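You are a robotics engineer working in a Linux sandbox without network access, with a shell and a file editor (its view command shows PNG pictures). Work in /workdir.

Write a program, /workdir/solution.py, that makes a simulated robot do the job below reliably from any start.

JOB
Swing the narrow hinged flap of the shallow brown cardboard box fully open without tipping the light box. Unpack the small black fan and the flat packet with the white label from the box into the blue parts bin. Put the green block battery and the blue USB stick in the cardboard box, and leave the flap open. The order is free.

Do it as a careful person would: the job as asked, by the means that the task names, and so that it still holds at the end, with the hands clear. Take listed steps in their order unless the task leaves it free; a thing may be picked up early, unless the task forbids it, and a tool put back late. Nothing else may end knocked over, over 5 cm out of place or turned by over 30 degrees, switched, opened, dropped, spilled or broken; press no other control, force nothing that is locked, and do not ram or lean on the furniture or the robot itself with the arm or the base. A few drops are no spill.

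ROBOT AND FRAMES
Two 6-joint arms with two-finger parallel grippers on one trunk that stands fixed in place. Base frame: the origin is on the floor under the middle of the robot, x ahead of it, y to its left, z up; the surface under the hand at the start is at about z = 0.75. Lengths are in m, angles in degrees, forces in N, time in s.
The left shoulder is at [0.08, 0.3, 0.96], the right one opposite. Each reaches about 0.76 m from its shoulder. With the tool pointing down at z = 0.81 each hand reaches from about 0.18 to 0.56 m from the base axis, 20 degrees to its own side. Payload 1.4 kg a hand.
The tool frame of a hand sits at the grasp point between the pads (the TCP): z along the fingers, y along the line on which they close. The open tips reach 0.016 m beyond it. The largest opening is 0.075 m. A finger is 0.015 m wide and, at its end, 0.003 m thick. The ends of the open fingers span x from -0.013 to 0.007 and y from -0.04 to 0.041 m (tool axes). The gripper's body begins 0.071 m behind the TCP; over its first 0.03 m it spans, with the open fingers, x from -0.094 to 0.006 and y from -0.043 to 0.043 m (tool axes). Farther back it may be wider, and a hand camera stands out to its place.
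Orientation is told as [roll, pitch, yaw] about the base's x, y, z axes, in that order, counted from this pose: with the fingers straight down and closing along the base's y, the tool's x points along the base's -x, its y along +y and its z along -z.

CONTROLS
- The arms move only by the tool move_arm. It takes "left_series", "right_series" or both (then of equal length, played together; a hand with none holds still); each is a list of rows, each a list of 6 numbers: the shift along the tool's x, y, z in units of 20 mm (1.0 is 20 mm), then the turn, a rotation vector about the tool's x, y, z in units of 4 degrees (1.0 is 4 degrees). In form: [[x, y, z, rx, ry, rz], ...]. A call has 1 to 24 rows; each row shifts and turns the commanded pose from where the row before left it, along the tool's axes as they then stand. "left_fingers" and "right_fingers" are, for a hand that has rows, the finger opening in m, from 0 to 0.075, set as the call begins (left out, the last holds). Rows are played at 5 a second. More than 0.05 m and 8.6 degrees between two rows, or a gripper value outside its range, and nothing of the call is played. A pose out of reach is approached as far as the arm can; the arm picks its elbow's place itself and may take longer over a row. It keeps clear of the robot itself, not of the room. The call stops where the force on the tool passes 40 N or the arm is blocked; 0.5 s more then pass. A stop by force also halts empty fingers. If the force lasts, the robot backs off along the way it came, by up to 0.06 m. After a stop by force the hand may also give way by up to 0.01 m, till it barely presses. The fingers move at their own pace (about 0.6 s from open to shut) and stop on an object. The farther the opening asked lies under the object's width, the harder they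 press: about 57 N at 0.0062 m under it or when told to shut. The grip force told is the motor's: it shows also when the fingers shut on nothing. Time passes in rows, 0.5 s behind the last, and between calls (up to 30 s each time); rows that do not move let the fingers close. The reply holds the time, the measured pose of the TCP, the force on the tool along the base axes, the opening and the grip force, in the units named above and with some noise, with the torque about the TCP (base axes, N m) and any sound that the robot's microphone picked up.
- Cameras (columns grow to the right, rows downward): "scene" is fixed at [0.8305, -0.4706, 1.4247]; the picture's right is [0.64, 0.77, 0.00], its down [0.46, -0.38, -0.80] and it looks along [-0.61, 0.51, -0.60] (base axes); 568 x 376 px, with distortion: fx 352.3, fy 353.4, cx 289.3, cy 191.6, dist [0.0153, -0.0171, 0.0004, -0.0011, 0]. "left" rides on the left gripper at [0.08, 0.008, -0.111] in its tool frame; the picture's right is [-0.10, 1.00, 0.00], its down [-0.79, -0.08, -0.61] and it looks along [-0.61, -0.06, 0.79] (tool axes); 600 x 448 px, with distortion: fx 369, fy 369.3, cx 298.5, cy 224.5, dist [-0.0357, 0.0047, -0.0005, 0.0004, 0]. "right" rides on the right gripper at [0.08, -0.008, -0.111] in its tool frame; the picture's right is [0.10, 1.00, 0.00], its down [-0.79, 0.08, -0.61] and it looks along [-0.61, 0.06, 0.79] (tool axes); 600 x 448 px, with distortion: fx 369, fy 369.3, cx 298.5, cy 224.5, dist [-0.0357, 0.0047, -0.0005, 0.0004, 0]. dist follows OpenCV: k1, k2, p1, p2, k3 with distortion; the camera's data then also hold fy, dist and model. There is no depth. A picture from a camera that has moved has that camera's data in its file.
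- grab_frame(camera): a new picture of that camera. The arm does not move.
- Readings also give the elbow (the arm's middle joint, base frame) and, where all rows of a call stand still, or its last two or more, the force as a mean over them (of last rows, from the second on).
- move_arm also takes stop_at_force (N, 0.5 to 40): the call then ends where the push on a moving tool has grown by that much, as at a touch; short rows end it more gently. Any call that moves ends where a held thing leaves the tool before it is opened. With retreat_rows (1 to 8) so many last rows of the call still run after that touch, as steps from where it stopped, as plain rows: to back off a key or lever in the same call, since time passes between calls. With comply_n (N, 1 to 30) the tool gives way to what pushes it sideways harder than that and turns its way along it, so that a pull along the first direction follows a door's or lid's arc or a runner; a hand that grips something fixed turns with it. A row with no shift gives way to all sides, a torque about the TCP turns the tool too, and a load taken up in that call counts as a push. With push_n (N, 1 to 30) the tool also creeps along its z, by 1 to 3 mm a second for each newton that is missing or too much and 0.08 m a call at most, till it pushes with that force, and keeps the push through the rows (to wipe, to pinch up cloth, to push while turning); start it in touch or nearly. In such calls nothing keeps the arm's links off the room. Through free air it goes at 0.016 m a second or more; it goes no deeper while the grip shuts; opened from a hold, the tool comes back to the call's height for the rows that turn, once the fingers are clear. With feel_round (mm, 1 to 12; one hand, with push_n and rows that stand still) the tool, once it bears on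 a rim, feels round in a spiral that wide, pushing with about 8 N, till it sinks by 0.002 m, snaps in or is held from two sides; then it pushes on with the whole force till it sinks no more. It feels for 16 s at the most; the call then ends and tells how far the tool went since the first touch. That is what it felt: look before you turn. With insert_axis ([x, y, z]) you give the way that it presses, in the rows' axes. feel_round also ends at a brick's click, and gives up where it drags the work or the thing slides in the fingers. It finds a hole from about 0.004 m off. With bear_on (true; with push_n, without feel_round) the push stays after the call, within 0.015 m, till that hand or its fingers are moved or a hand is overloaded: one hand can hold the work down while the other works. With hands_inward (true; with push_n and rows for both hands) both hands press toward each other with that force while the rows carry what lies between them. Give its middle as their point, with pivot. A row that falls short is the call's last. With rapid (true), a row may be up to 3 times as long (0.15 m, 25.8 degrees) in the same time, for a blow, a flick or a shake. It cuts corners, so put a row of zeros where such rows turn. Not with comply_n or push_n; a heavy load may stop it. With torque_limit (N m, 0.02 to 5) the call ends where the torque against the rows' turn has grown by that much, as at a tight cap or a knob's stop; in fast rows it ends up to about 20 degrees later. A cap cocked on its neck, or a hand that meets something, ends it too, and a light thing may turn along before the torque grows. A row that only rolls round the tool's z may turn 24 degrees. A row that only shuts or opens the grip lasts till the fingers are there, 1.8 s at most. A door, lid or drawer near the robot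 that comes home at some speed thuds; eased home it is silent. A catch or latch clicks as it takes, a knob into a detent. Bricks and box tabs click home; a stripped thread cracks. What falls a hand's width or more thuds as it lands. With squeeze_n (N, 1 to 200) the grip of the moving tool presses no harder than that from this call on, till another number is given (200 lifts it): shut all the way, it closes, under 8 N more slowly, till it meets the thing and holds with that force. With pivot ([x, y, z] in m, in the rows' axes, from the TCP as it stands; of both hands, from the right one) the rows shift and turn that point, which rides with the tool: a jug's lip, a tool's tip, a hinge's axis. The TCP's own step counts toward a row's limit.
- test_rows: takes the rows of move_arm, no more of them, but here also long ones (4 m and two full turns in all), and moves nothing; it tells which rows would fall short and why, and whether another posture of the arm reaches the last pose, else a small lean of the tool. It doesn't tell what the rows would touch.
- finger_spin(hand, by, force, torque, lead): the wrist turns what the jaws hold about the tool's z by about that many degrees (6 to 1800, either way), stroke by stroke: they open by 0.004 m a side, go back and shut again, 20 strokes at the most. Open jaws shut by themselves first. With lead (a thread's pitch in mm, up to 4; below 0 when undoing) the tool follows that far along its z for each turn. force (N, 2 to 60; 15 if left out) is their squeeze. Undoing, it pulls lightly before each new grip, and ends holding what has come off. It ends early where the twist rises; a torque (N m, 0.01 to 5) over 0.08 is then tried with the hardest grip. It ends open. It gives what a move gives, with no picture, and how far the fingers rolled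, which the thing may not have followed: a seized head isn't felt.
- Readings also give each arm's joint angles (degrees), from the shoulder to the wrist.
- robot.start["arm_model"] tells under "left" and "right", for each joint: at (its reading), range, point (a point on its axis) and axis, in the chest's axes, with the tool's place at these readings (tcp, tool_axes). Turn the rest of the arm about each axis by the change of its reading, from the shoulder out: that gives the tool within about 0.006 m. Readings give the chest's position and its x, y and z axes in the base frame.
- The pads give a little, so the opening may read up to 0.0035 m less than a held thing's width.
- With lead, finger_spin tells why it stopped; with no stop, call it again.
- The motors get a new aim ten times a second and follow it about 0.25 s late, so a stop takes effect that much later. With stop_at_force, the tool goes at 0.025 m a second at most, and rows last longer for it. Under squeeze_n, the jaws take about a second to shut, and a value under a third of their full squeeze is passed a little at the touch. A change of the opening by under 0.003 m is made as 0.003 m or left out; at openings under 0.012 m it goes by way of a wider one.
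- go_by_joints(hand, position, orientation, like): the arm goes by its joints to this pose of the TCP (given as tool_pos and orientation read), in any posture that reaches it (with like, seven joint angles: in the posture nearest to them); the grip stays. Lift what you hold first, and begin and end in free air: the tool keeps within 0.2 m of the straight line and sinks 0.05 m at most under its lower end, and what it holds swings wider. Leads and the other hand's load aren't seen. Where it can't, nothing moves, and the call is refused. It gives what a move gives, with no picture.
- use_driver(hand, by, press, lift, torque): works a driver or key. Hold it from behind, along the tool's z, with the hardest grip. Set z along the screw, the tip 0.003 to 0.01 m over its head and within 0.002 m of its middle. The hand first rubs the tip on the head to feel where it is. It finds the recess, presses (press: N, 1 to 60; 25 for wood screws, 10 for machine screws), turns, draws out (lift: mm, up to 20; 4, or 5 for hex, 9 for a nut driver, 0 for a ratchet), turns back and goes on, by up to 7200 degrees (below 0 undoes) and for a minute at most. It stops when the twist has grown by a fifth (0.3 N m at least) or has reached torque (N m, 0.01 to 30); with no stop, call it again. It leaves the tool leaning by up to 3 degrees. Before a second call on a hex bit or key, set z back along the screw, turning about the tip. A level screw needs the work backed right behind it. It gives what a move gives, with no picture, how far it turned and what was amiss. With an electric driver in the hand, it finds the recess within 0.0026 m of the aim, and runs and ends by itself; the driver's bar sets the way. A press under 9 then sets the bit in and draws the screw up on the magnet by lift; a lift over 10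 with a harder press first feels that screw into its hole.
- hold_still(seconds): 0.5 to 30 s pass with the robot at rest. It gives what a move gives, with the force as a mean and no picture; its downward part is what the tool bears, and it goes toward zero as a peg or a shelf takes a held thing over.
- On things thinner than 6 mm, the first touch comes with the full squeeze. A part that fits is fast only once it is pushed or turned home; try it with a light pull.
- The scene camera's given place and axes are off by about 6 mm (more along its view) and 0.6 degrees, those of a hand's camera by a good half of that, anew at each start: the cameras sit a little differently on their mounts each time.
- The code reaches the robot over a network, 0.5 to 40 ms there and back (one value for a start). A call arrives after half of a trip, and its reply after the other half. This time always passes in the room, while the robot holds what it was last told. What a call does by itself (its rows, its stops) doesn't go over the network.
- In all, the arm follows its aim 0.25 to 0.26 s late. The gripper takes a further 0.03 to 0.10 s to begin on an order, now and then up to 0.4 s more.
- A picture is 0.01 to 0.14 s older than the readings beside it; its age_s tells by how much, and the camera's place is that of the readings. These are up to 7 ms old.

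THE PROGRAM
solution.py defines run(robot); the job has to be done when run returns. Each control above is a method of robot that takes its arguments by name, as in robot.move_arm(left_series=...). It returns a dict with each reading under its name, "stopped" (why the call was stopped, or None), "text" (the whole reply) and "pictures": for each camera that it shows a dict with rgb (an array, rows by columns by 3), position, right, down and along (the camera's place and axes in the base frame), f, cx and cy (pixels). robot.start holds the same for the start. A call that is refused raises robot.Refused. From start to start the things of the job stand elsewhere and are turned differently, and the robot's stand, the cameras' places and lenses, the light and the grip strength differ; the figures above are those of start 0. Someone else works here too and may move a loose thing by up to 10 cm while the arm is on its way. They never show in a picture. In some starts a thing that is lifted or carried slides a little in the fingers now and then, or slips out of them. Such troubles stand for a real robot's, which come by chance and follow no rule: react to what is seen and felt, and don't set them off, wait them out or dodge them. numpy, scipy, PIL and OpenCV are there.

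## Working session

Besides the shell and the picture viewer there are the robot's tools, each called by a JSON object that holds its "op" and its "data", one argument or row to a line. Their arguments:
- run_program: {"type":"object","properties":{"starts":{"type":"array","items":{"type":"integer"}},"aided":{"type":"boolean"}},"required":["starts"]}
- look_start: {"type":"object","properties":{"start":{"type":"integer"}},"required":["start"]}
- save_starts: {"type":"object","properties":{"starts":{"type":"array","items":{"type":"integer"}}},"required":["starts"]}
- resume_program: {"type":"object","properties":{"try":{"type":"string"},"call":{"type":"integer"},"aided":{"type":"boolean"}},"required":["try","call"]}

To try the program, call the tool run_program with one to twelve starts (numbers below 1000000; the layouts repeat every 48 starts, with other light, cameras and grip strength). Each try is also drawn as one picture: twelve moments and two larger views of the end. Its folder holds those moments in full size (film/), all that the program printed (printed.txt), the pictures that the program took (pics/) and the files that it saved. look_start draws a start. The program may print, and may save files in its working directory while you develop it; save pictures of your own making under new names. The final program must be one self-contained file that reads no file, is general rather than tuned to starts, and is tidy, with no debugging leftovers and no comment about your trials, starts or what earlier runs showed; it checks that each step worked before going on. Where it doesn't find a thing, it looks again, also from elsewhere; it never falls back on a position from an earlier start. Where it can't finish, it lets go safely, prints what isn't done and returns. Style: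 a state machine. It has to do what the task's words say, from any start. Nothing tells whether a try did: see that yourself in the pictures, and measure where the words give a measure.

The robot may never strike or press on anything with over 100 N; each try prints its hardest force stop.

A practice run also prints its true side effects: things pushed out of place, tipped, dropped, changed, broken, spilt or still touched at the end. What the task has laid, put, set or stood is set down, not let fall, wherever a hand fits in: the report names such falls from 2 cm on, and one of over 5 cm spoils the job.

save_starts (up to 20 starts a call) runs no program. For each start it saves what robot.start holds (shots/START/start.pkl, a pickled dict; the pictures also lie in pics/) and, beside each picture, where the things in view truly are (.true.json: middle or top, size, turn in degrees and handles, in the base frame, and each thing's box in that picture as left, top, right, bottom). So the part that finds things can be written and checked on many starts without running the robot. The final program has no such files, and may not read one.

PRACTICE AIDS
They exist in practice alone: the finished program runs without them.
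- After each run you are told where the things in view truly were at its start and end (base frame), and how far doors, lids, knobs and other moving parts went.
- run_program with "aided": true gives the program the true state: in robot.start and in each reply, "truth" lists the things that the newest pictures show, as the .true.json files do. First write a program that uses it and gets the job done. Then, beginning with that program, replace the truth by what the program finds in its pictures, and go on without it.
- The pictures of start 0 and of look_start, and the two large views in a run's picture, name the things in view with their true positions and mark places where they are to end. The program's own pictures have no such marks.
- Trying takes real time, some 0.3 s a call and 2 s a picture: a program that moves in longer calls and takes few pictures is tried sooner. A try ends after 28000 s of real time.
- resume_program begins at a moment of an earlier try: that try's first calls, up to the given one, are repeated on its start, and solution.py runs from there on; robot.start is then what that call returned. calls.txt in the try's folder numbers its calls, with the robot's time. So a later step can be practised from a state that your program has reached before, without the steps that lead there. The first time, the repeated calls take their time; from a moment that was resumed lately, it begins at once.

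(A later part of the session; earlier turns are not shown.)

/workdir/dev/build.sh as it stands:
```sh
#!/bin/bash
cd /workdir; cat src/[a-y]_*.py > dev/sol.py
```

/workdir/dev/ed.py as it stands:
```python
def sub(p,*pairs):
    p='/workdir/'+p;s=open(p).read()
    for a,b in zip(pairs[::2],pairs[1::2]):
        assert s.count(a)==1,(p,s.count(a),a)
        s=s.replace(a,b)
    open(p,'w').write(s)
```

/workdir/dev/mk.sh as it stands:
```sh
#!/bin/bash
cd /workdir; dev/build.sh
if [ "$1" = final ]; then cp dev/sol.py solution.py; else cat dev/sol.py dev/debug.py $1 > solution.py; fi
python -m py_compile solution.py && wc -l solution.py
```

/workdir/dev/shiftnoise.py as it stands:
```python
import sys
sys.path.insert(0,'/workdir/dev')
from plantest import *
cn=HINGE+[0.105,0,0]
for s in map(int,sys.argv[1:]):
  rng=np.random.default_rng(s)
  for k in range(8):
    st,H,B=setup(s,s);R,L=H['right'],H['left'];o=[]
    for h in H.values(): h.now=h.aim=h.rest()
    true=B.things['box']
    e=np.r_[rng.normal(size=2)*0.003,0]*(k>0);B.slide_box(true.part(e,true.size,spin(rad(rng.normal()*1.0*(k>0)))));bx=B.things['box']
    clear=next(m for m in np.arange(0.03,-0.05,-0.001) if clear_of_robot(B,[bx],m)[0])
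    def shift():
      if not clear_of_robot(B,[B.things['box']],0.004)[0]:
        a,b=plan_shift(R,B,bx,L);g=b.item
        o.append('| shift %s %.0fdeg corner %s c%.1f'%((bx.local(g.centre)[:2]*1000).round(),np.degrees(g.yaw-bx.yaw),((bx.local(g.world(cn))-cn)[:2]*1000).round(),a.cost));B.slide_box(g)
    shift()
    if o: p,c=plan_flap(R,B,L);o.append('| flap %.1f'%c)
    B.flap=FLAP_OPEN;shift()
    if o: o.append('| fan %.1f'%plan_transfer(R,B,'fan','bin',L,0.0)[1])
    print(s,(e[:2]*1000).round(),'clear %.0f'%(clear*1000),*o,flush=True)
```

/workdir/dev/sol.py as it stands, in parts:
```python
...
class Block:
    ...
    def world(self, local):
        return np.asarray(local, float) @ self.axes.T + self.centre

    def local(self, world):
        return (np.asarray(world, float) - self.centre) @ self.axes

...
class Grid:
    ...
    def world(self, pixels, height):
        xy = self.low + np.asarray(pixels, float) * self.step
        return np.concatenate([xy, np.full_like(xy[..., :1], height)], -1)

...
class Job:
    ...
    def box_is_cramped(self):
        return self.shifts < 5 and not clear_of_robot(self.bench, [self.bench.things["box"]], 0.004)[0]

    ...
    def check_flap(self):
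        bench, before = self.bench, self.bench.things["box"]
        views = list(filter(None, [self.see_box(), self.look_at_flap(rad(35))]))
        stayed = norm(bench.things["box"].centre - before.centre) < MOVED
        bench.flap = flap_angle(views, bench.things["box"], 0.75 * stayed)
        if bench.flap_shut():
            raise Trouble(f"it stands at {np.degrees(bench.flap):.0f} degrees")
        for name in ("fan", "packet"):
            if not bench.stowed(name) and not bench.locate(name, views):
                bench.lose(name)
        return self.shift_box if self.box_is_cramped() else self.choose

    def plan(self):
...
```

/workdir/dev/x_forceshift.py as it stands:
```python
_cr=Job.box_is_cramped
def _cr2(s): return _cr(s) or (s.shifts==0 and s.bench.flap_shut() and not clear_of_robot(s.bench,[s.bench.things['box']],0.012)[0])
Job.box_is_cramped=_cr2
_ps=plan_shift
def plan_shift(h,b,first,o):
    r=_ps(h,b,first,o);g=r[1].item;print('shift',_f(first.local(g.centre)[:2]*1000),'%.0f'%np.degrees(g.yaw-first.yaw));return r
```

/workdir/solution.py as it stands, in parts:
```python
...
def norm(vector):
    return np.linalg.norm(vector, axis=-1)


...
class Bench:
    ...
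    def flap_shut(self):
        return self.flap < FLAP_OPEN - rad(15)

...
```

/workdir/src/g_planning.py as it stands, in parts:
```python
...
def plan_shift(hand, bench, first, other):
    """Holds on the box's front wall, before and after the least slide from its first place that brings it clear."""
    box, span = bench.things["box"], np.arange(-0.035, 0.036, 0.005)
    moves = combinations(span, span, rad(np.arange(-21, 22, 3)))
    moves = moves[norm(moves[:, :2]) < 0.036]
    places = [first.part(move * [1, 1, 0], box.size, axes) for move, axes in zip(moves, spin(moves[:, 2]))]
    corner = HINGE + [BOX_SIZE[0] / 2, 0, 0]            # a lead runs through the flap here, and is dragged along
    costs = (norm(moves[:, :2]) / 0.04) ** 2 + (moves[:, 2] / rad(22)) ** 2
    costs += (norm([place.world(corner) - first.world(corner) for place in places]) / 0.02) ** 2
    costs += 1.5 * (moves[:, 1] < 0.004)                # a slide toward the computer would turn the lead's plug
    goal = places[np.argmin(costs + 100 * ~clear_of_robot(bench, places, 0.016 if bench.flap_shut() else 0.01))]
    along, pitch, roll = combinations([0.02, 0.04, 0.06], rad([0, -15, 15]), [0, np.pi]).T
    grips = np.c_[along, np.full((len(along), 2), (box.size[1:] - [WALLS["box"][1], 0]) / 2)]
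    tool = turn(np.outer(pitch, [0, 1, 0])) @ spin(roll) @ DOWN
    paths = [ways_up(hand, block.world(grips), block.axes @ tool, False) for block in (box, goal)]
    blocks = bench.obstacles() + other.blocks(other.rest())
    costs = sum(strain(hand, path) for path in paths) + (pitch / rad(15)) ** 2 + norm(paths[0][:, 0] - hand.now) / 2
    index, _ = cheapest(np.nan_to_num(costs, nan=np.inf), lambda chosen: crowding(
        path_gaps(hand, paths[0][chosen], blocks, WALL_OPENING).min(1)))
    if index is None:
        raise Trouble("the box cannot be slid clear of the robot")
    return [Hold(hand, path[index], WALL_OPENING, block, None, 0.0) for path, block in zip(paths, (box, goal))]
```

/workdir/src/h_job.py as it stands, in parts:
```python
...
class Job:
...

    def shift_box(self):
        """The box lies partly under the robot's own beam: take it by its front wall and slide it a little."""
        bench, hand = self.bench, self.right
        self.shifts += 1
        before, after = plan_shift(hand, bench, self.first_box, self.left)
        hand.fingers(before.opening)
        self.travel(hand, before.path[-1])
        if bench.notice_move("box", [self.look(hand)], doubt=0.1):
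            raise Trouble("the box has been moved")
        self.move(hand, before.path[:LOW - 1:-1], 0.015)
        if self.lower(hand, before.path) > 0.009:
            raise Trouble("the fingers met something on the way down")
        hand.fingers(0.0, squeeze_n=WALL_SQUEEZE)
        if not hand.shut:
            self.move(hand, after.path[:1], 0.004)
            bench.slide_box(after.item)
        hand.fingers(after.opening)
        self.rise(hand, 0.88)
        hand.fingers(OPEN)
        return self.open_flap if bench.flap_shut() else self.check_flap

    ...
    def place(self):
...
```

```bash
cd /workdir && export OMP_NUM_THREADS=1 && python - <<'E'
import sys; sys.path.insert(0,'dev')
from ed import sub
sub('src/g_planning.py','''    costs += 1.5 * (moves[:, 1] < 0.004)                # a slide toward the computer would turn the lead's plug
''','''    costs += 2 * (moves[:, 1] < 0.009)                  # its plug turns least if the box draws away from the computer
''')
E
dev/build.sh && python dev/shiftnoise.py 21 29 6 23 10 | grep shift && dev/mk.sh dev/x_forceshift.py && diff -r src src_bak_2355
```

```text
21 [-2. -3.] clear 2 | shift [20. 10.] 0deg corner [20. 10.] c0.0 | flap 1.1 | fan 3.3
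21 [-5. -5.] clear 1 | shift [20. 10.] 0deg corner [20. 10.] c0.0 | flap 1.1 | fan 3.3
21 [-3.  4.] clear 3 | shift [20. 10.] 0deg corner [20. 10.] c0.0 | flap 1.1 | fan 3.3
29 [-1.  0.] clear 3 | shift [20. 10.] 0deg corner [20. 10.] c0.0 | flap 1.1 | fan 3.3
29 [-2. -1.] clear 2 | shift [20. 10.] 0deg corner [20. 10.] c0.0 | flap 1.1 | fan 3.3
29 [-5. -7.] clear 1 | shift [25. 10.] -3deg corner [21.  5.] c0.0 | flap 1.1 | fan 3.3
29 [-2. -2.] clear 3 | shift [20. 10.] 0deg corner [20. 10.] c0.0 | flap 1.1 | fan 3.3
6 [-3.  1.] clear 2 | shift [20. 10.] 0deg corner [20. 10.] c0.0 | flap 1.1 | fan 3.3
6 [-0.  4.] clear 3 | shift [25. 25.] -15deg corner [1. 1.] c0.0 | flap 1.1 | fan 3.3
6 [-2.  0.] clear 2 | shift [20. 10.] 0deg corner [20. 10.] c0.0 | flap 1.1 | fan 3.3
23 [-7.  1.] clear -2 | shift [25. 10.] 0deg corner [25. 10.] c0.0 | flap 1.1 | fan 3.3
23 [-1.  5.] clear 2 | shift [25. 25.] -18deg corner [-5. -4.] c0.0 | flap 1.2 | fan 3.3
23 [-1.  1.] clear 3 | shift [20. 10.] 0deg corner [20. 10.] c0.0 | flap 1.1 | fan 3.3
10 [-0. -0.] clear -32 | shift [ -5. -35.] 18deg corner [14.  1.] c0.0 | flap 3.5 | shift [15. 20.] -9deg corner [1. 5.] c0.0 | fan 3.3
10 [ 1. -1.] clear -31 | shift [ -5. -30.] 18deg corner [14.  6.] c0.0 | flap 3.5 | shift [15. 15.] -6deg corner [6. 4.] c0.0 | fan 3.3
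10 [3. 3.] clear -29 | shift [ -5. -35.] 18deg corner [14.  1.] c0.0 | flap 3.5 | shift [15. 10.] -6deg corner [ 6. -1.] c0.0 | fan 3.3
10 [-1. -2.] clear -33 | shift [ -5. -35.] 18deg corner [14.  1.] c0.0 | flap 3.5 | shift [15. 20.] -6deg corner [6. 9.] c0.0 | fan 3.3
10 [-1. -0.] clear -33 | shift [ -0. -35.] 18deg corner [19.  1.] c0.0 | flap 3.5 | shift [15. 20.] -9deg corner [1. 5.] c0.0 | fan 3.3
10 [-3.  1.] clear -35 | shift [ -5. -35.] 21deg corner [16.  8.] c0.0 | flap 3.5 | shift [15. 20.] -9deg corner [1. 5.] c0.0 | fan 3.3
10 [-1.  1.] clear -32 | shift [ -0. -35.] 18deg corner [19.  1.] c0.0 | flap 3.5 | shift [15. 15.] -6deg corner [6. 4.] c0.0 | fan 3.3
10 [-3. -2.] clear -34 | shift [ -5. -35.] 18deg corner [14.  1.] c0.0 | flap 3.5 | shift [20. 20.] -12deg corner [ 1. -0.] c0.0 | fan 3.3
2060 solution.py
diff -r src/g_planning.py src_bak_2355/g_planning.py
321d320
<     costs += 2 * (moves[:, 1] < 0.009)                  # its plug turns least if the box draws away from the computer
```

```bash
cd /workdir && export OMP_NUM_THREADS=1 && python - <<'E'
import sys; sys.path.insert(0,'dev')
from ed import sub
sub('src/g_planning.py','''first.world(corner) for place in places]) / 0.02) ** 2''','''first.world(corner) for place in places]) / 0.03) ** 2''')
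E
dev/build.sh && python dev/shiftnoise.py 21 29 6 23 10 | grep shift && dev/mk.sh dev/x_forceshift.py && diff -r src src_bak_2355
```

```text
21 [-2. -3.] clear 2 | shift [20. 10.] 0deg corner [20. 10.] c0.0 | flap 1.1 | fan 3.3
21 [-5. -5.] clear 1 | shift [20. 10.] 0deg corner [20. 10.] c0.0 | flap 1.1 | fan 3.3
21 [-3.  4.] clear 3 | shift [20. 10.] 0deg corner [20. 10.] c0.0 | flap 1.1 | fan 3.3
29 [-1.  0.] clear 3 | shift [20. 10.] 0deg corner [20. 10.] c0.0 | flap 1.1 | fan 3.3
29 [-2. -1.] clear 2 | shift [20. 10.] 0deg corner [20. 10.] c0.0 | flap 1.1 | fan 3.3
29 [-5. -7.] clear 1 | shift [25. 10.] -3deg corner [21.  5.] c0.0 | flap 1.1 | fan 3.3
29 [-2. -2.] clear 3 | shift [20. 10.] 0deg corner [20. 10.] c0.0 | flap 1.1 | fan 3.3
6 [-3.  1.] clear 2 | shift [20. 10.] 0deg corner [20. 10.] c0.0 | flap 1.1 | fan 3.3
6 [-0.  4.] clear 3 | shift [20. 10.] 0deg corner [20. 10.] c0.0 | flap 1.1 | fan 3.3
6 [-2.  0.] clear 2 | shift [20. 10.] 0deg corner [20. 10.] c0.0 | flap 1.1 | fan 3.3
23 [-7.  1.] clear -2 | shift [25. 10.] 0deg corner [25. 10.] c0.0 | flap 1.1 | fan 3.3
23 [-1.  5.] clear 2 | shift [20. 10.] 0deg corner [20. 10.] c0.0 | flap 1.1 | fan 3.3
23 [-1.  1.] clear 3 | shift [20. 10.] 0deg corner [20. 10.] c0.0 | flap 1.1 | fan 3.3
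10 [-0. -0.] clear -32 | shift [  0. -35.] 15deg corner [17. -5.] c0.0 | flap 3.5 | shift [20. 10.] -6deg corner [11. -1.] c0.0 | fan 3.3
10 [ 1. -1.] clear -31 | shift [ -5. -30.] 18deg corner [14.  6.] c0.0 | flap 3.5 | shift [15. 15.] -6deg corner [6. 4.] c0.0 | fan 3.3
10 [3. 3.] clear -29 | shift [  5. -30.] 15deg corner [22. -0.] c0.0 | flap 2.2 | fan 9.8
10 [-1. -2.] clear -33 | shift [ -5. -35.] 18deg corner [14.  1.] c0.0 | flap 3.5 | shift [15. 20.] -6deg corner [6. 9.] c0.0 | fan 3.3
10 [-1. -0.] clear -33 | shift [  5. -35.] 15deg corner [22. -5.] c0.0 | flap 3.5 | shift [15. 20.] -9deg corner [1. 5.] c0.0 | fan 3.3
10 [-3.  1.] clear -35 | shift [ -5. -35.] 21deg corner [16.  8.] c0.0 | flap 3.5 | shift [15. 20.] -9deg corner [1. 5.] c0.0 | fan 3.3
10 [-1.  1.] clear -32 | shift [ -0. -35.] 18deg corner [19.  1.] c0.0 | flap 3.5 | shift [15. 15.] -6deg corner [6. 4.] c0.0 | fan 3.3
10 [-3. -2.] clear -34 | shift [  5. -30.] 15deg corner [22. -0.] c0.0 | flap 3.5 | shift [20. 20.] -9deg corner [6. 5.] c0.0 | fan 3.3
2060 solution.py
diff -r src/g_planning.py src_bak_2355/g_planning.py
320,321c320
<     costs += (norm([place.world(corner) - first.world(corner) for place in places]) / 0.03) ** 2
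<     costs += 2 * (moves[:, 1] < 0.009)                  # its plug turns least if the box draws away from the computer
---
>     costs += (norm([place.world(corner) - first.world(corner) for place in places]) / 0.02) ** 2
```

```bash
cd /workdir && export OMP_NUM_THREADS=1 && python - <<'E'
import sys; sys.path.insert(0,'dev')
from ed import sub
sub('src/g_planning.py','''first.world(corner) for place in places]) / 0.03) ** 2''','''first.world(corner) for place in places]) / 0.024) ** 2''')
sub('src/h_job.py','''        return self.shift_box if self.box_is_cramped() else self.choose
''','''        astray = self.shifts == 1 and self.first_box.local(bench.things["box"].centre)[1] < -0.01      # slide it back
        return self.shift_box if astray or self.box_is_cramped() else self.choose
''')
E
grep -n first_box src/*.py; dev/build.sh && python dev/shiftnoise.py 6 23 10 3 | grep shift && dev/mk.sh dev/x_forceshift.py && awk 'length>120' dev/sol.py | wc -l
```

```text
src/h_job.py:23:        self.first_box = None           # where the box stood before the hands touched it
src/h_job.py:242:        bench.things["box"] = self.first_box = box
src/h_job.py:327:        before, after = plan_shift(hand, bench, self.first_box, self.left)
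src/h_job.py:354:        astray = self.shifts == 1 and self.first_box.local(bench.things["box"].centre)[1] < -0.01      # slide it back
6 [-3.  1.] clear 2 | shift [20. 10.] 0deg corner [20. 10.] c0.0 | flap 1.1 | fan 3.3
6 [-0.  4.] clear 3 | shift [20. 10.] 0deg corner [20. 10.] c0.0 | flap 1.1 | fan 3.3
6 [-2.  0.] clear 2 | shift [20. 10.] 0deg corner [20. 10.] c0.0 | flap 1.1 | fan 3.3
23 [-7.  1.] clear -2 | shift [25. 10.] 0deg corner [25. 10.] c0.0 | flap 1.1 | fan 3.3
23 [-1.  5.] clear 2 | shift [20. 10.] 0deg corner [20. 10.] c0.0 | flap 1.1 | fan 3.3
23 [-1.  1.] clear 3 | shift [20. 10.] 0deg corner [20. 10.] c0.0 | flap 1.1 | fan 3.3
10 [-0. -0.] clear -32 | shift [  0. -35.] 15deg corner [17. -5.] c0.0 | flap 3.5 | shift [15. 20.] -9deg corner [1. 5.] c0.0 | fan 3.3
10 [ 1. -1.] clear -31 | shift [ -5. -30.] 18deg corner [14.  6.] c0.0 | flap 3.5 | shift [15. 15.] -6deg corner [6. 4.] c0.0 | fan 3.3
10 [3. 3.] clear -29 | shift [ -0. -35.] 15deg corner [17. -5.] c0.0 | flap 3.5 | shift [15. 10.] -6deg corner [ 6. -1.] c0.0 | fan 3.3
10 [-1. -2.] clear -33 | shift [ -5. -35.] 18deg corner [14.  1.] c0.0 | flap 3.5 | shift [15. 20.] -6deg corner [6. 9.] c0.0 | fan 3.3
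10 [-1. -0.] clear -33 | shift [ -0. -35.] 18deg corner [19.  1.] c0.0 | flap 3.5 | shift [15. 20.] -9deg corner [1. 5.] c0.0 | fan 3.3
10 [-3.  1.] clear -35 | shift [ -5. -35.] 21deg corner [16.  8.] c0.0 | flap 3.5 | shift [15. 20.] -9deg corner [1. 5.] c0.0 | fan 3.3
10 [-1.  1.] clear -32 | shift [ -0. -35.] 18deg corner [19.  1.] c0.0 | flap 3.5 | shift [15. 15.] -6deg corner [6. 4.] c0.0 | fan 3.3
10 [-3. -2.] clear -34 | shift [ -0. -35.] 15deg corner [17. -5.] c0.0 | flap 3.5 | shift [20. 20.] -9deg corner [6. 5.] c0.0 | fan 3.3
3 [ 0. -0.] clear -32 | shift [  0. -35.] 15deg corner [17. -5.] c0.0 | flap 3.5 | shift [15. 20.] -9deg corner [1. 5.] c0.0 | fan 6.2
3 [-2. -1.] clear -33 | shift [ -5. -35.] 18deg corner [14.  1.] c0.0 | flap 3.5 | shift [15. 20.] -9deg corner [1. 5.] c0.0 | fan 6.2
3 [-6. -1.] clear -38 | shift [ -0. -35.] 18deg corner [19.  1.] c0.0 | flap 3.5 | shift [20. 20.] -9deg corner [6. 5.] c0.0 | fan 6.2
3 [10.  1.] clear -25 | shift [-10. -30.] 18deg corner [9. 6.] c0.0 | flap 3.5 | shift [10. 10.] -6deg corner [ 1. -1.] c0.0 | fan 6.2
3 [-1. -2.] clear -33 | shift [ -5. -35.] 18deg corner [14.  1.] c0.0 | flap 3.5 | shift [15. 20.] -9deg corner [1. 5.] c0.0 | fan 6.2
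3 [-1.  1.] clear -33 | shift [ -0. -35.] 18deg corner [19.  1.] c0.0 | flap 3.5 | shift [15. 20.] -9deg corner [1. 5.] c0.0 | fan 6.2
3 [ 3. -1.] clear -30 | shift [ -5. -30.] 18deg corner [14.  6.] c0.0 | flap 3.5 | shift [15. 15.] -9deg corner [ 1. -0.] c0.0 | fan 6.2
3 [5. 2.] clear -28 | shift [ -0. -35.] 15deg corner [17. -5.] c0.0 | flap 3.5 | shift [10. 15.] -6deg corner [1. 4.] c0.0 | fan 6.2
2061 solution.py
0
```

{"op": "run_program", "data": {
  "starts": [357,359,365,390,339,349],
  "aided": false
}}

```text
start 357: the program ran to its end; ended at 466 s after 190 calls; force stops 0; side effects: none; picture: runs/042_start357/film.png
truly, at the start (base frame, m): mailer flap middle [0.246, -0.504, 0.784], turned to 190.0 degrees (shut 190.0, open 0.0); spare case fan middle [0.24, -0.476, 0.766], turned -133.0 degrees; blue parts bin middle [0.509, -0.04, 0.812], turned 49.0 degrees; screw packet middle [0.29, -0.438, 0.76], turned -45.0 degrees; block battery middle [0.274, -0.187, 0.774], turned 65.0 degrees; open mailer box top [0.276, -0.453, 0.754], turned -135.0 degrees; usb stick middle [0.407, -0.285, 0.754], turned -64.0 degrees; usb plug middle [0.185, -0.585, 0.754], turned 160.0 degrees; open desktop computer middle [0.041, -0.605, 0.919], turned 154.0 degrees; open mailer box middle [0.276, -0.453, 0.765], turned -133.0 degrees; usb lead middle [0.348, -0.543, 0.768]; grey network lead middle [0.333, -0.611, 0.755]; grey network lead middle [0.342, -0.635, 0.756]; grey network lead middle [0.336, -0.669, 0.757]; hard drive middle [-0.062, -0.515, 1.009], turned 154.0 degrees; cable tie middle [0.318, -0.719, 0.752], turned -67.0 degrees
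truly, at the end (base frame, m): mailer flap middle [0.223, -0.532, 0.771], turned to 2.0 degrees (shut 190.0, open 0.0); spare case fan middle [0.555, -0.079, 0.766], turned -40.0 degrees; blue parts bin middle [0.509, -0.04, 0.812], turned 49.0 degrees; screw packet middle [0.464, -0.001, 0.76], turned 47.0 degrees; block battery middle [0.313, -0.486, 0.778], turned 14.0 degrees; open mailer box top [0.284, -0.454, 0.754], turned -138.0 degrees; usb stick middle [0.246, -0.425, 0.758], turned -137.0 degrees; open mailer box middle [0.284, -0.454, 0.765], turned -136.0 degrees; usb lead middle [0.311, -0.578, 0.762]; grey network lead middle [0.333, -0.611, 0.755]; usb plug middle [0.144, -0.579, 0.758], turned 137.0 degrees; open desktop computer middle [0.041, -0.605, 0.919], turned 154.0 degrees; grey network lead middle [0.342, -0.635, 0.756]; far usb plug middle [0.474, -0.505, 0.754], turned 32.0 degrees; memory module middle [0.474, -0.361, 0.752], turned -43.0 degrees; grey network lead middle [0.336, -0.669, 0.757]
truly, parts that move: mailer flap turns from 190 (shut) to 0 (open) degrees: 190 at the start, -0 to 190 on the way, 2 at the end; dock erase button slides from 0 (shut) to 2 (open) mm: -0 at the start, -0 to -0 on the way, -0 at the end; dock test button slides from 0 (shut) to 2 (open) mm: -0 at the start, -0 to -0 on the way, -0 at the end; dock clone button slides from 0 (shut) to 2 (open) mm: -0 at the start, -0 to -0 on the way, -0 at the end; top desk pedestal drawer slides from 0 (shut) to 455 (open) mm: 0 at the start, 0 to 0 on the way, 0 at the end
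shift [0 -15] 6
shift [5 10] -3
done

start 359: the program ran to its end; ended at 428 s after 171 calls; force stops 0; side effects: none; picture: runs/042_start359/film.png
truly, at the start (base frame, m): mailer flap middle [0.246, -0.504, 0.784], turned to 190.0 degrees (shut 190.0, open 0.0); spare case fan middle [0.24, -0.476, 0.766], turned -133.0 degrees; blue parts bin middle [0.525, -0.036, 0.812], turned -59.0 degrees; screw packet middle [0.29, -0.438, 0.76], turned -45.0 degrees; block battery middle [0.292, -0.163, 0.774], turned 42.0 degrees; open mailer box top [0.276, -0.453, 0.754], turned -135.0 degrees; usb stick middle [0.414, -0.232, 0.754], turned -139.0 degrees; usb plug middle [0.185, -0.585, 0.754], turned 160.0 degrees; open desktop computer middle [0.041, -0.605, 0.919], turned 154.0 degrees; open mailer box middle [0.276, -0.453, 0.765], turned -133.0 degrees; usb lead middle [0.348, -0.543, 0.768]; grey network lead middle [0.333, -0.611, 0.755]; grey network lead middle [0.342, -0.635, 0.756]; grey network lead middle [0.336, -0.669, 0.757]; hard drive middle [-0.062, -0.515, 1.009], turned 154.0 degrees; cable tie middle [0.318, -0.719, 0.752], turned -67.0 degrees
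truly, at the end (base frame, m): mailer flap middle [0.239, -0.545, 0.77], turned to 0.9 degrees (shut 190.0, open 0.0); spare case fan middle [0.468, -0.069, 0.766], turned -148.0 degrees; blue parts bin middle [0.525, -0.036, 0.812], turned -59.0 degrees; screw packet middle [0.55, -0.052, 0.76], turned -150.0 degrees; block battery middle [0.256, -0.423, 0.778], turned 164.0 degrees; open mailer box top [0.3, -0.466, 0.754], turned -137.0 degrees; usb stick middle [0.315, -0.508, 0.758], turned -166.0 degrees; open mailer box middle [0.3, -0.466, 0.765], turned -135.0 degrees; usb lead middle [0.327, -0.583, 0.762]; grey network lead middle [0.333, -0.611, 0.755]; usb plug middle [0.163, -0.59, 0.757], turned 131.0 degrees; open desktop computer middle [0.041, -0.605, 0.919], turned 154.0 degrees; grey network lead middle [0.342, -0.635, 0.756]; memory module middle [0.474, -0.361, 0.752], turned -43.0 degrees; far usb plug middle [0.488, -0.5, 0.754], turned 33.0 degrees; grey network lead middle [0.336, -0.669, 0.757]
truly, parts that move: mailer flap turns from 190 (shut) to 0 (open) degrees: 190 at the start, -0 to 190 on the way, 0.9 at the end; dock erase button slides from 0 (shut) to 2 (open) mm: -0 at the start, -0 to -0 on the way, -0 at the end; dock test button slides from 0 (shut) to 2 (open) mm: -0 at the start, -0 to -0 on the way, -0 at the end; dock clone button slides from 0 (shut) to 2 (open) mm: -0 at the start, -0 to -0 on the way, -0 at the end; top desk pedestal drawer slides from 0 (shut) to 455 (open) mm: 0 at the start, 0 to 0 on the way, 0 at the end
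shift [25 10] -3
done

start 365: the program ran to its end; ended at 423 s after 170 calls; force stops 0; side effects: none; picture: runs/042_start365/film.png
truly, at the start (base frame, m): mailer flap middle [0.246, -0.504, 0.784], turned to 190.0 degrees (shut 190.0, open 0.0); spare case fan middle [0.24, -0.476, 0.766], turned -133.0 degrees; blue parts bin middle [0.518, -0.042, 0.812], turned -119.0 degrees; screw packet middle [0.29, -0.438, 0.76], turned -45.0 degrees; block battery middle [0.297, -0.191, 0.774], turned -153.0 degrees; open mailer box top [0.276, -0.453, 0.754], turned -135.0 degrees; usb stick middle [0.415, -0.289, 0.754], turned 133.0 degrees; usb plug middle [0.185, -0.585, 0.754], turned 160.0 degrees; open desktop computer middle [0.041, -0.605, 0.919], turned 154.0 degrees; open mailer box middle [0.276, -0.453, 0.765], turned -133.0 degrees; usb lead middle [0.348, -0.543, 0.768]; grey network lead middle [0.333, -0.611, 0.755]; grey network lead middle [0.342, -0.635, 0.756]; grey network lead middle [0.336, -0.669, 0.757]; hard drive middle [-0.062, -0.515, 1.009], turned 154.0 degrees; cable tie middle [0.318, -0.719, 0.752], turned -67.0 degrees
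truly, at the end (base frame, m): mailer flap middle [0.237, -0.546, 0.77], turned to 0.9 degrees (shut 190.0, open 0.0); spare case fan middle [0.464, -0.012, 0.766], turned 149.0 degrees; blue parts bin middle [0.518, -0.042, 0.812], turned -119.0 degrees; screw packet middle [0.539, -0.092, 0.76], turned -32.0 degrees; block battery middle [0.251, -0.426, 0.778], turned 46.0 degrees; open mailer box top [0.296, -0.466, 0.754], turned -136.0 degrees; usb stick middle [0.331, -0.494, 0.758], turned 46.0 degrees; open mailer box middle [0.296, -0.466, 0.765], turned -134.0 degrees; usb lead middle [0.327, -0.583, 0.762]; grey network lead middle [0.333, -0.611, 0.755]; usb plug middle [0.163, -0.59, 0.757], turned 130.0 degrees; open desktop computer middle [0.041, -0.605, 0.919], turned 154.0 degrees; grey network lead middle [0.342, -0.635, 0.756]; memory module middle [0.474, -0.361, 0.752], turned -43.0 degrees; far usb plug middle [0.488, -0.5, 0.754], turned 33.0 degrees; grey network lead middle [0.336, -0.669, 0.757]
truly, parts that move: mailer flap turns from 190 (shut) to 0 (open) degrees: 190 at the start, -0 to 190 on the way, 0.9 at the end; dock erase button slides from 0 (shut) to 2 (open) mm: -0 at the start, -0 to -0 on the way, -0 at the end; dock test button slides from 0 (shut) to 2 (open) mm: -0 at the start, -0 to -0 on the way, -0 at the end
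shift [25 10] 0
done

start 390: the program ran to its end; ended at 419 s after 171 calls; force stops 0; side effects: none; picture: runs/042_start390/film.png
truly, at the start (base frame, m): mailer flap middle [0.246, -0.504, 0.784], turned to 190.0 degrees (shut 190.0, open 0.0); spare case fan middle [0.24, -0.476, 0.766], turned -133.0 degrees; blue parts bin middle [0.498, -0.041, 0.812], turned -41.0 degrees; screw packet middle [0.29, -0.438, 0.76], turned -45.0 degrees; block battery middle [0.346, -0.301, 0.774], turned -34.0 degrees; open mailer box top [0.276, -0.453, 0.754], turned -135.0 degrees; usb stick middle [0.375, -0.237, 0.754], turned -51.0 degrees; open desktop computer middle [0.041, -0.605, 0.919], turned 154.0 degrees; usb plug middle [0.185, -0.585, 0.754], turned 160.0 degrees; open mailer box middle [0.276, -0.453, 0.765], turned -133.0 degrees; memory module middle [-0.01, -0.602, 1.001], turned 154.0 degrees; usb lead middle [0.348, -0.543, 0.768]; grey network lead middle [0.333, -0.611, 0.755]; grey network lead middle [0.342, -0.635, 0.756]; grey network lead middle [0.336, -0.669, 0.757]; hard drive middle [-0.062, -0.515, 1.009], turned 154.0 degrees
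truly, at the end (base frame, m): mailer flap middle [0.235, -0.543, 0.77], turned to 0.9 degrees (shut 190.0, open 0.0); spare case fan middle [0.455, -0.09, 0.766], turned -132.0 degrees; blue parts bin middle [0.498, -0.041, 0.812], turned -41.0 degrees; screw packet middle [0.496, 0.001, 0.76], turned -130.0 degrees; block battery middle [0.247, -0.421, 0.778], turned -104.0 degrees; open mailer box top [0.293, -0.462, 0.754], turned -136.0 degrees; usb stick middle [0.294, -0.473, 0.758], turned -164.0 degrees; open mailer box middle [0.293, -0.462, 0.765], turned -134.0 degrees; usb lead middle [0.325, -0.581, 0.762]; usb plug middle [0.159, -0.59, 0.757], turned 134.0 degrees; open desktop computer middle [0.041, -0.605, 0.919], turned 154.0 degrees; grey network lead middle [0.333, -0.611, 0.755]; grey network lead middle [0.342, -0.635, 0.756]; memory module middle [-0.01, -0.602, 1.001], turned 154.0 degrees; grey network lead middle [0.336, -0.669, 0.757]; far usb plug middle [0.487, -0.499, 0.754], turned 33.0 degrees
truly, parts that move: mailer flap turns from 190 (shut) to 0 (open) degrees: 190 at the start, -0 to 190 on the way, 0.9 at the end; dock erase button slides from 0 (shut) to 2 (open) mm: -0 at the start, -0 to -0 on the way, -0 at the end; dock test button slides from 0 (shut) to 2 (open) mm: -0 at the start, -0 to -0 on the way, -0 at the end; dock clone button slides from 0 (shut) to 2 (open) mm: -0 at the start, -0 to -0 on the way, -0 at the end; top desk pedestal drawer slides from 0 (shut) to 455 (open) mm: 0 at the start, 0 to 0 on the way, 0 at the end
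shift [15 10] 0
done

start 339: the program ran to its end; ended at 627 s after 235 calls; force stops 0; side effects: none; picture: runs/042_start339/film.png
truly, at the start (base frame, m): mailer flap middle [0.21, -0.469, 0.784], turned to 190.0 degrees (shut 190.0, open 0.0); spare case fan middle [0.204, -0.441, 0.766], turned -133.0 degrees; blue parts bin middle [0.528, -0.005, 0.812], turned -22.0 degrees; screw packet middle [0.255, -0.403, 0.76], turned -45.0 degrees; block battery middle [0.296, -0.154, 0.774], turned 63.0 degrees; open mailer box top [0.24, -0.417, 0.754], turned -135.0 degrees; usb stick middle [0.384, -0.285, 0.754], turned 23.0 degrees; cable tie middle [0.283, -0.684, 0.752], turned -67.0 degrees; monitor power cord middle [0.283, -0.805, 0.764]; grey network lead middle [0.322, -0.686, 0.755]; grey network lead middle [0.3, -0.634, 0.757]; grey network lead middle [0.306, -0.6, 0.756]; grey network lead middle [0.298, -0.576, 0.755]; computer power cord middle [0.407, -0.687, 0.772]; video lead middle [0.028, -0.782, 0.794]; usb plug middle [0.15, -0.549, 0.754], turned 160.0 degrees
truly, at the end (base frame, m): mailer flap middle [0.198, -0.492, 0.77], turned to 0.6 degrees (shut 190.0, open 0.0); spare case fan middle [0.504, -0.063, 0.766], turned -111.0 degrees; blue parts bin middle [0.527, -0.004, 0.812], turned -22.0 degrees; screw packet middle [0.575, 0.059, 0.76], turned -22.0 degrees; block battery middle [0.227, -0.372, 0.778], turned -79.0 degrees; open mailer box top [0.266, -0.42, 0.754], turned -143.0 degrees; usb stick middle [0.277, -0.435, 0.758], turned -51.0 degrees; open mailer box middle [0.266, -0.42, 0.765], turned -141.0 degrees; usb lead middle [0.282, -0.545, 0.761]; grey network lead middle [0.298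, -0.576, 0.755]; grey network lead middle [0.306, -0.6, 0.756]; usb plug middle [0.117, -0.555, 0.758], turned 151.0 degrees; far usb plug middle [0.444, -0.473, 0.754], turned 34.0 degrees; grey network lead middle [0.3, -0.634, 0.757]; open desktop computer middle [0.006, -0.569, 0.919], turned 154.0 degrees; memory module middle [0.439, -0.325, 0.752], turned -43.0 degrees
truly, parts that move: mailer flap turns from 190 (shut) to 0 (open) degrees: 190 at the start, -0 to 190 on the way, 0.6 at the end; dock erase button slides from 0 (shut) to 2 (open) mm: -0 at the start, -0 to -0 on the way, -0 at the end; dock test button slides from 0 (shut) to 2 (open) mm: -0 at the start, -0 to -0 on the way, -0 at the end; dock clone button slides from 0 (shut) to 2 (open) mm: -0 at the start, -0 to -0 on the way, -0 at the end
shift [-5 -35] 21
shift [15 20] -9
done

start 349: the program ran to its end; ended at 490 s after 190 calls; force stops 0; side effects: none; picture: runs/042_start349/film.png
truly, at the start (base frame, m): mailer flap middle [0.21, -0.469, 0.784], turned to 190.0 degrees (shut 190.0, open 0.0); spare case fan middle [0.204, -0.441, 0.766], turned -133.0 degrees; blue parts bin middle [0.478, -0.003, 0.812], turned -130.0 degrees; screw packet middle [0.255, -0.403, 0.76], turned -45.0 degrees; block battery middle [0.264, -0.247, 0.774], turned 77.0 degrees; open mailer box top [0.24, -0.417, 0.754], turned -135.0 degrees; usb stick middle [0.327, -0.243, 0.754], turned 49.0 degrees; cable tie middle [0.283, -0.684, 0.752], turned -67.0 degrees; monitor power cord middle [0.283, -0.805, 0.764]; grey network lead middle [0.322, -0.686, 0.755]; grey network lead middle [0.3, -0.634, 0.757]; grey network lead middle [0.306, -0.6, 0.756]; grey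 network lead middle [0.298, -0.576, 0.755]; video lead middle [0.028, -0.782, 0.794]; computer power cord middle [0.407, -0.687, 0.772]; usb plug middle [0.15, -0.549, 0.754], turned 160.0 degrees
truly, at the end (base frame, m): mailer flap middle [0.193, -0.493, 0.771], turned to 1.6 degrees (shut 190.0, open 0.0); spare case fan middle [0.523, -0.041, 0.766], turned -39.0 degrees; blue parts bin middle [0.478, -0.003, 0.812], turned -130.0 degrees; screw packet middle [0.447, 0.022, 0.76], turned -132.0 degrees; block battery middle [0.292, -0.461, 0.778], turned -49.0 degrees; open mailer box top [0.258, -0.418, 0.754], turned -141.0 degrees; usb stick middle [0.23, -0.379, 0.758], turned 41.0 degrees; open mailer box middle [0.258, -0.418, 0.765], turned -139.0 degrees; usb lead middle [0.279, -0.544, 0.761]; grey network lead middle [0.298, -0.576, 0.755]; grey network lead middle [0.306, -0.6, 0.756]; usb plug middle [0.113, -0.548, 0.758], turned 140.0 degrees; far usb plug middle [0.442, -0.47, 0.754], turned 34.0 degrees; grey network lead middle [0.3, -0.634, 0.757]; open desktop computer middle [0.006, -0.569, 0.919], turned 154.0 degrees; memory module middle [0.439, -0.325, 0.752], turned -43.0 degrees
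truly, parts that move: mailer flap turns from 190 (shut) to 0 (open) degrees: 190 at the start, -0 to 190 on the way, 1.6 at the end; dock erase button slides from 0 (shut) to 2 (open) mm: -0 at the start, -0 to -0 on the way, -0 at the end; dock test button slides from 0 (shut) to 2 (open) mm: -0 at the start, -0 to -0 on the way, -0 at the end; dock clone button slides from 0 (shut) to 2 (open) mm: -0 at the start, -0 to -0 on the way, -0 at the end
shift [-0 -35] 18
shift [10 15] -6
done
```

```bash
cd /workdir && export OMP_NUM_THREADS=1 && cp src_bak_2355/g_planning.py src_bak_2355/h_job.py src/ && python - <<'E'
import sys; sys.path.insert(0,'dev')
from ed import sub
sub('src/g_planning.py','''    costs += (norm([place.world(corner) - first.world(corner) for place in places]) / 0.02) ** 2
''','''    costs += (norm([place.world(corner) - first.world(corner) for place in places]) / 0.02) ** 2
    if not bench.flap_shut():
        costs += 2 * (moves[:, 1] < 0.009)              # drawn away from the computer, the lead's plug turns back
''')
sub('src/h_job.py','''        return self.shift_box if self.box_is_cramped() else self.choose
''','''        return self.shift_box if self.box_is_cramped() or self.box_is_pushed_back() else self.choose
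''','''    def shift_box(self):
''','''    def box_is_pushed_back(self):
        """Whether a slide for the flap's sake has left the box toward the computer, pressing the lead against it."""
        return self.shifts == 1 and self.first_box.local(self.bench.things["box"].centre)[1] < 0.003

    def shift_box(self):
''')
E
dev/mk.sh final && diff final_2300.py solution.py; awk 'length>120' solution.py | wc -l; python dev/shiftnoise.py 21 10 | grep shift
```

```text
1985 solution.py
1416a1417,1418
>     if not bench.flap_shut():
>         costs += 2 * (moves[:, 1] < 0.009)              # drawn away from the computer, the lead's plug turns back
1752a1755,1758
>     def box_is_pushed_back(self):
>         """Whether a slide for the flap's sake has left the box toward the computer, pressing the lead against it."""
>         return self.shifts == 1 and self.first_box.local(self.bench.things["box"].centre)[1] < 0.003
> 
1784c1790
<         return self.shift_box if self.box_is_cramped() else self.choose
---
>         return self.shift_box if self.box_is_cramped() or self.box_is_pushed_back() else self.choose
0
21 [-2. -3.] clear 2 | shift [ -5. -15.] 6deg corner [ 3. -4.] c0.0 | flap 1.1 | fan 3.3
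21 [-5. -5.] clear 1 | shift [ -5. -10.] 6deg corner [3. 1.] c0.0 | flap 1.1 | fan 3.3
21 [-3.  4.] clear 3 | shift [  0. -15.] 6deg corner [ 8. -4.] c0.0 | flap 1.1 | fan 3.3
10 [-0. -0.] clear -32 | shift [ -5. -35.] 18deg corner [14.  1.] c0.0 | flap 3.5 | shift [15. 20.] -9deg corner [1. 5.] c0.0 | fan 3.3
10 [ 1. -1.] clear -31 | shift [ -5. -30.] 18deg corner [14.  6.] c0.0 | flap 3.5 | shift [15. 15.] -6deg corner [6. 4.] c0.0 | fan 3.3
10 [3. 3.] clear -29 | shift [ -5. -35.] 18deg corner [14.  1.] c0.0 | flap 3.5 | shift [15. 10.] -6deg corner [ 6. -1.] c0.0 | fan 3.3
10 [-1. -2.] clear -33 | shift [ -5. -35.] 18deg corner [14.  1.] c0.0 | flap 3.5 | shift [15. 20.] -6deg corner [6. 9.] c0.0 | fan 3.3
10 [-1. -0.] clear -33 | shift [ -0. -35.] 18deg corner [19.  1.] c0.0 | flap 3.5 | shift [15. 20.] -9deg corner [1. 5.] c0.0 | fan 3.3
10 [-3.  1.] clear -35 | shift [ -5. -35.] 21deg corner [16.  8.] c0.0 | flap 3.5 | shift [15. 20.] -9deg corner [1. 5.] c0.0 | fan 3.3
10 [-1.  1.] clear -32 | shift [ -0. -35.] 18deg corner [19.  1.] c0.0 | flap 3.5 | shift [15. 15.] -6deg corner [6. 4.] c0.0 | fan 3.3
10 [-3. -2.] clear -34 | shift [ -5. -35.] 18deg corner [14.  1.] c0.0 | flap 3.5 | shift [20. 20.] -12deg corner [ 1. -0.] c0.0 | fan 3.3
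```

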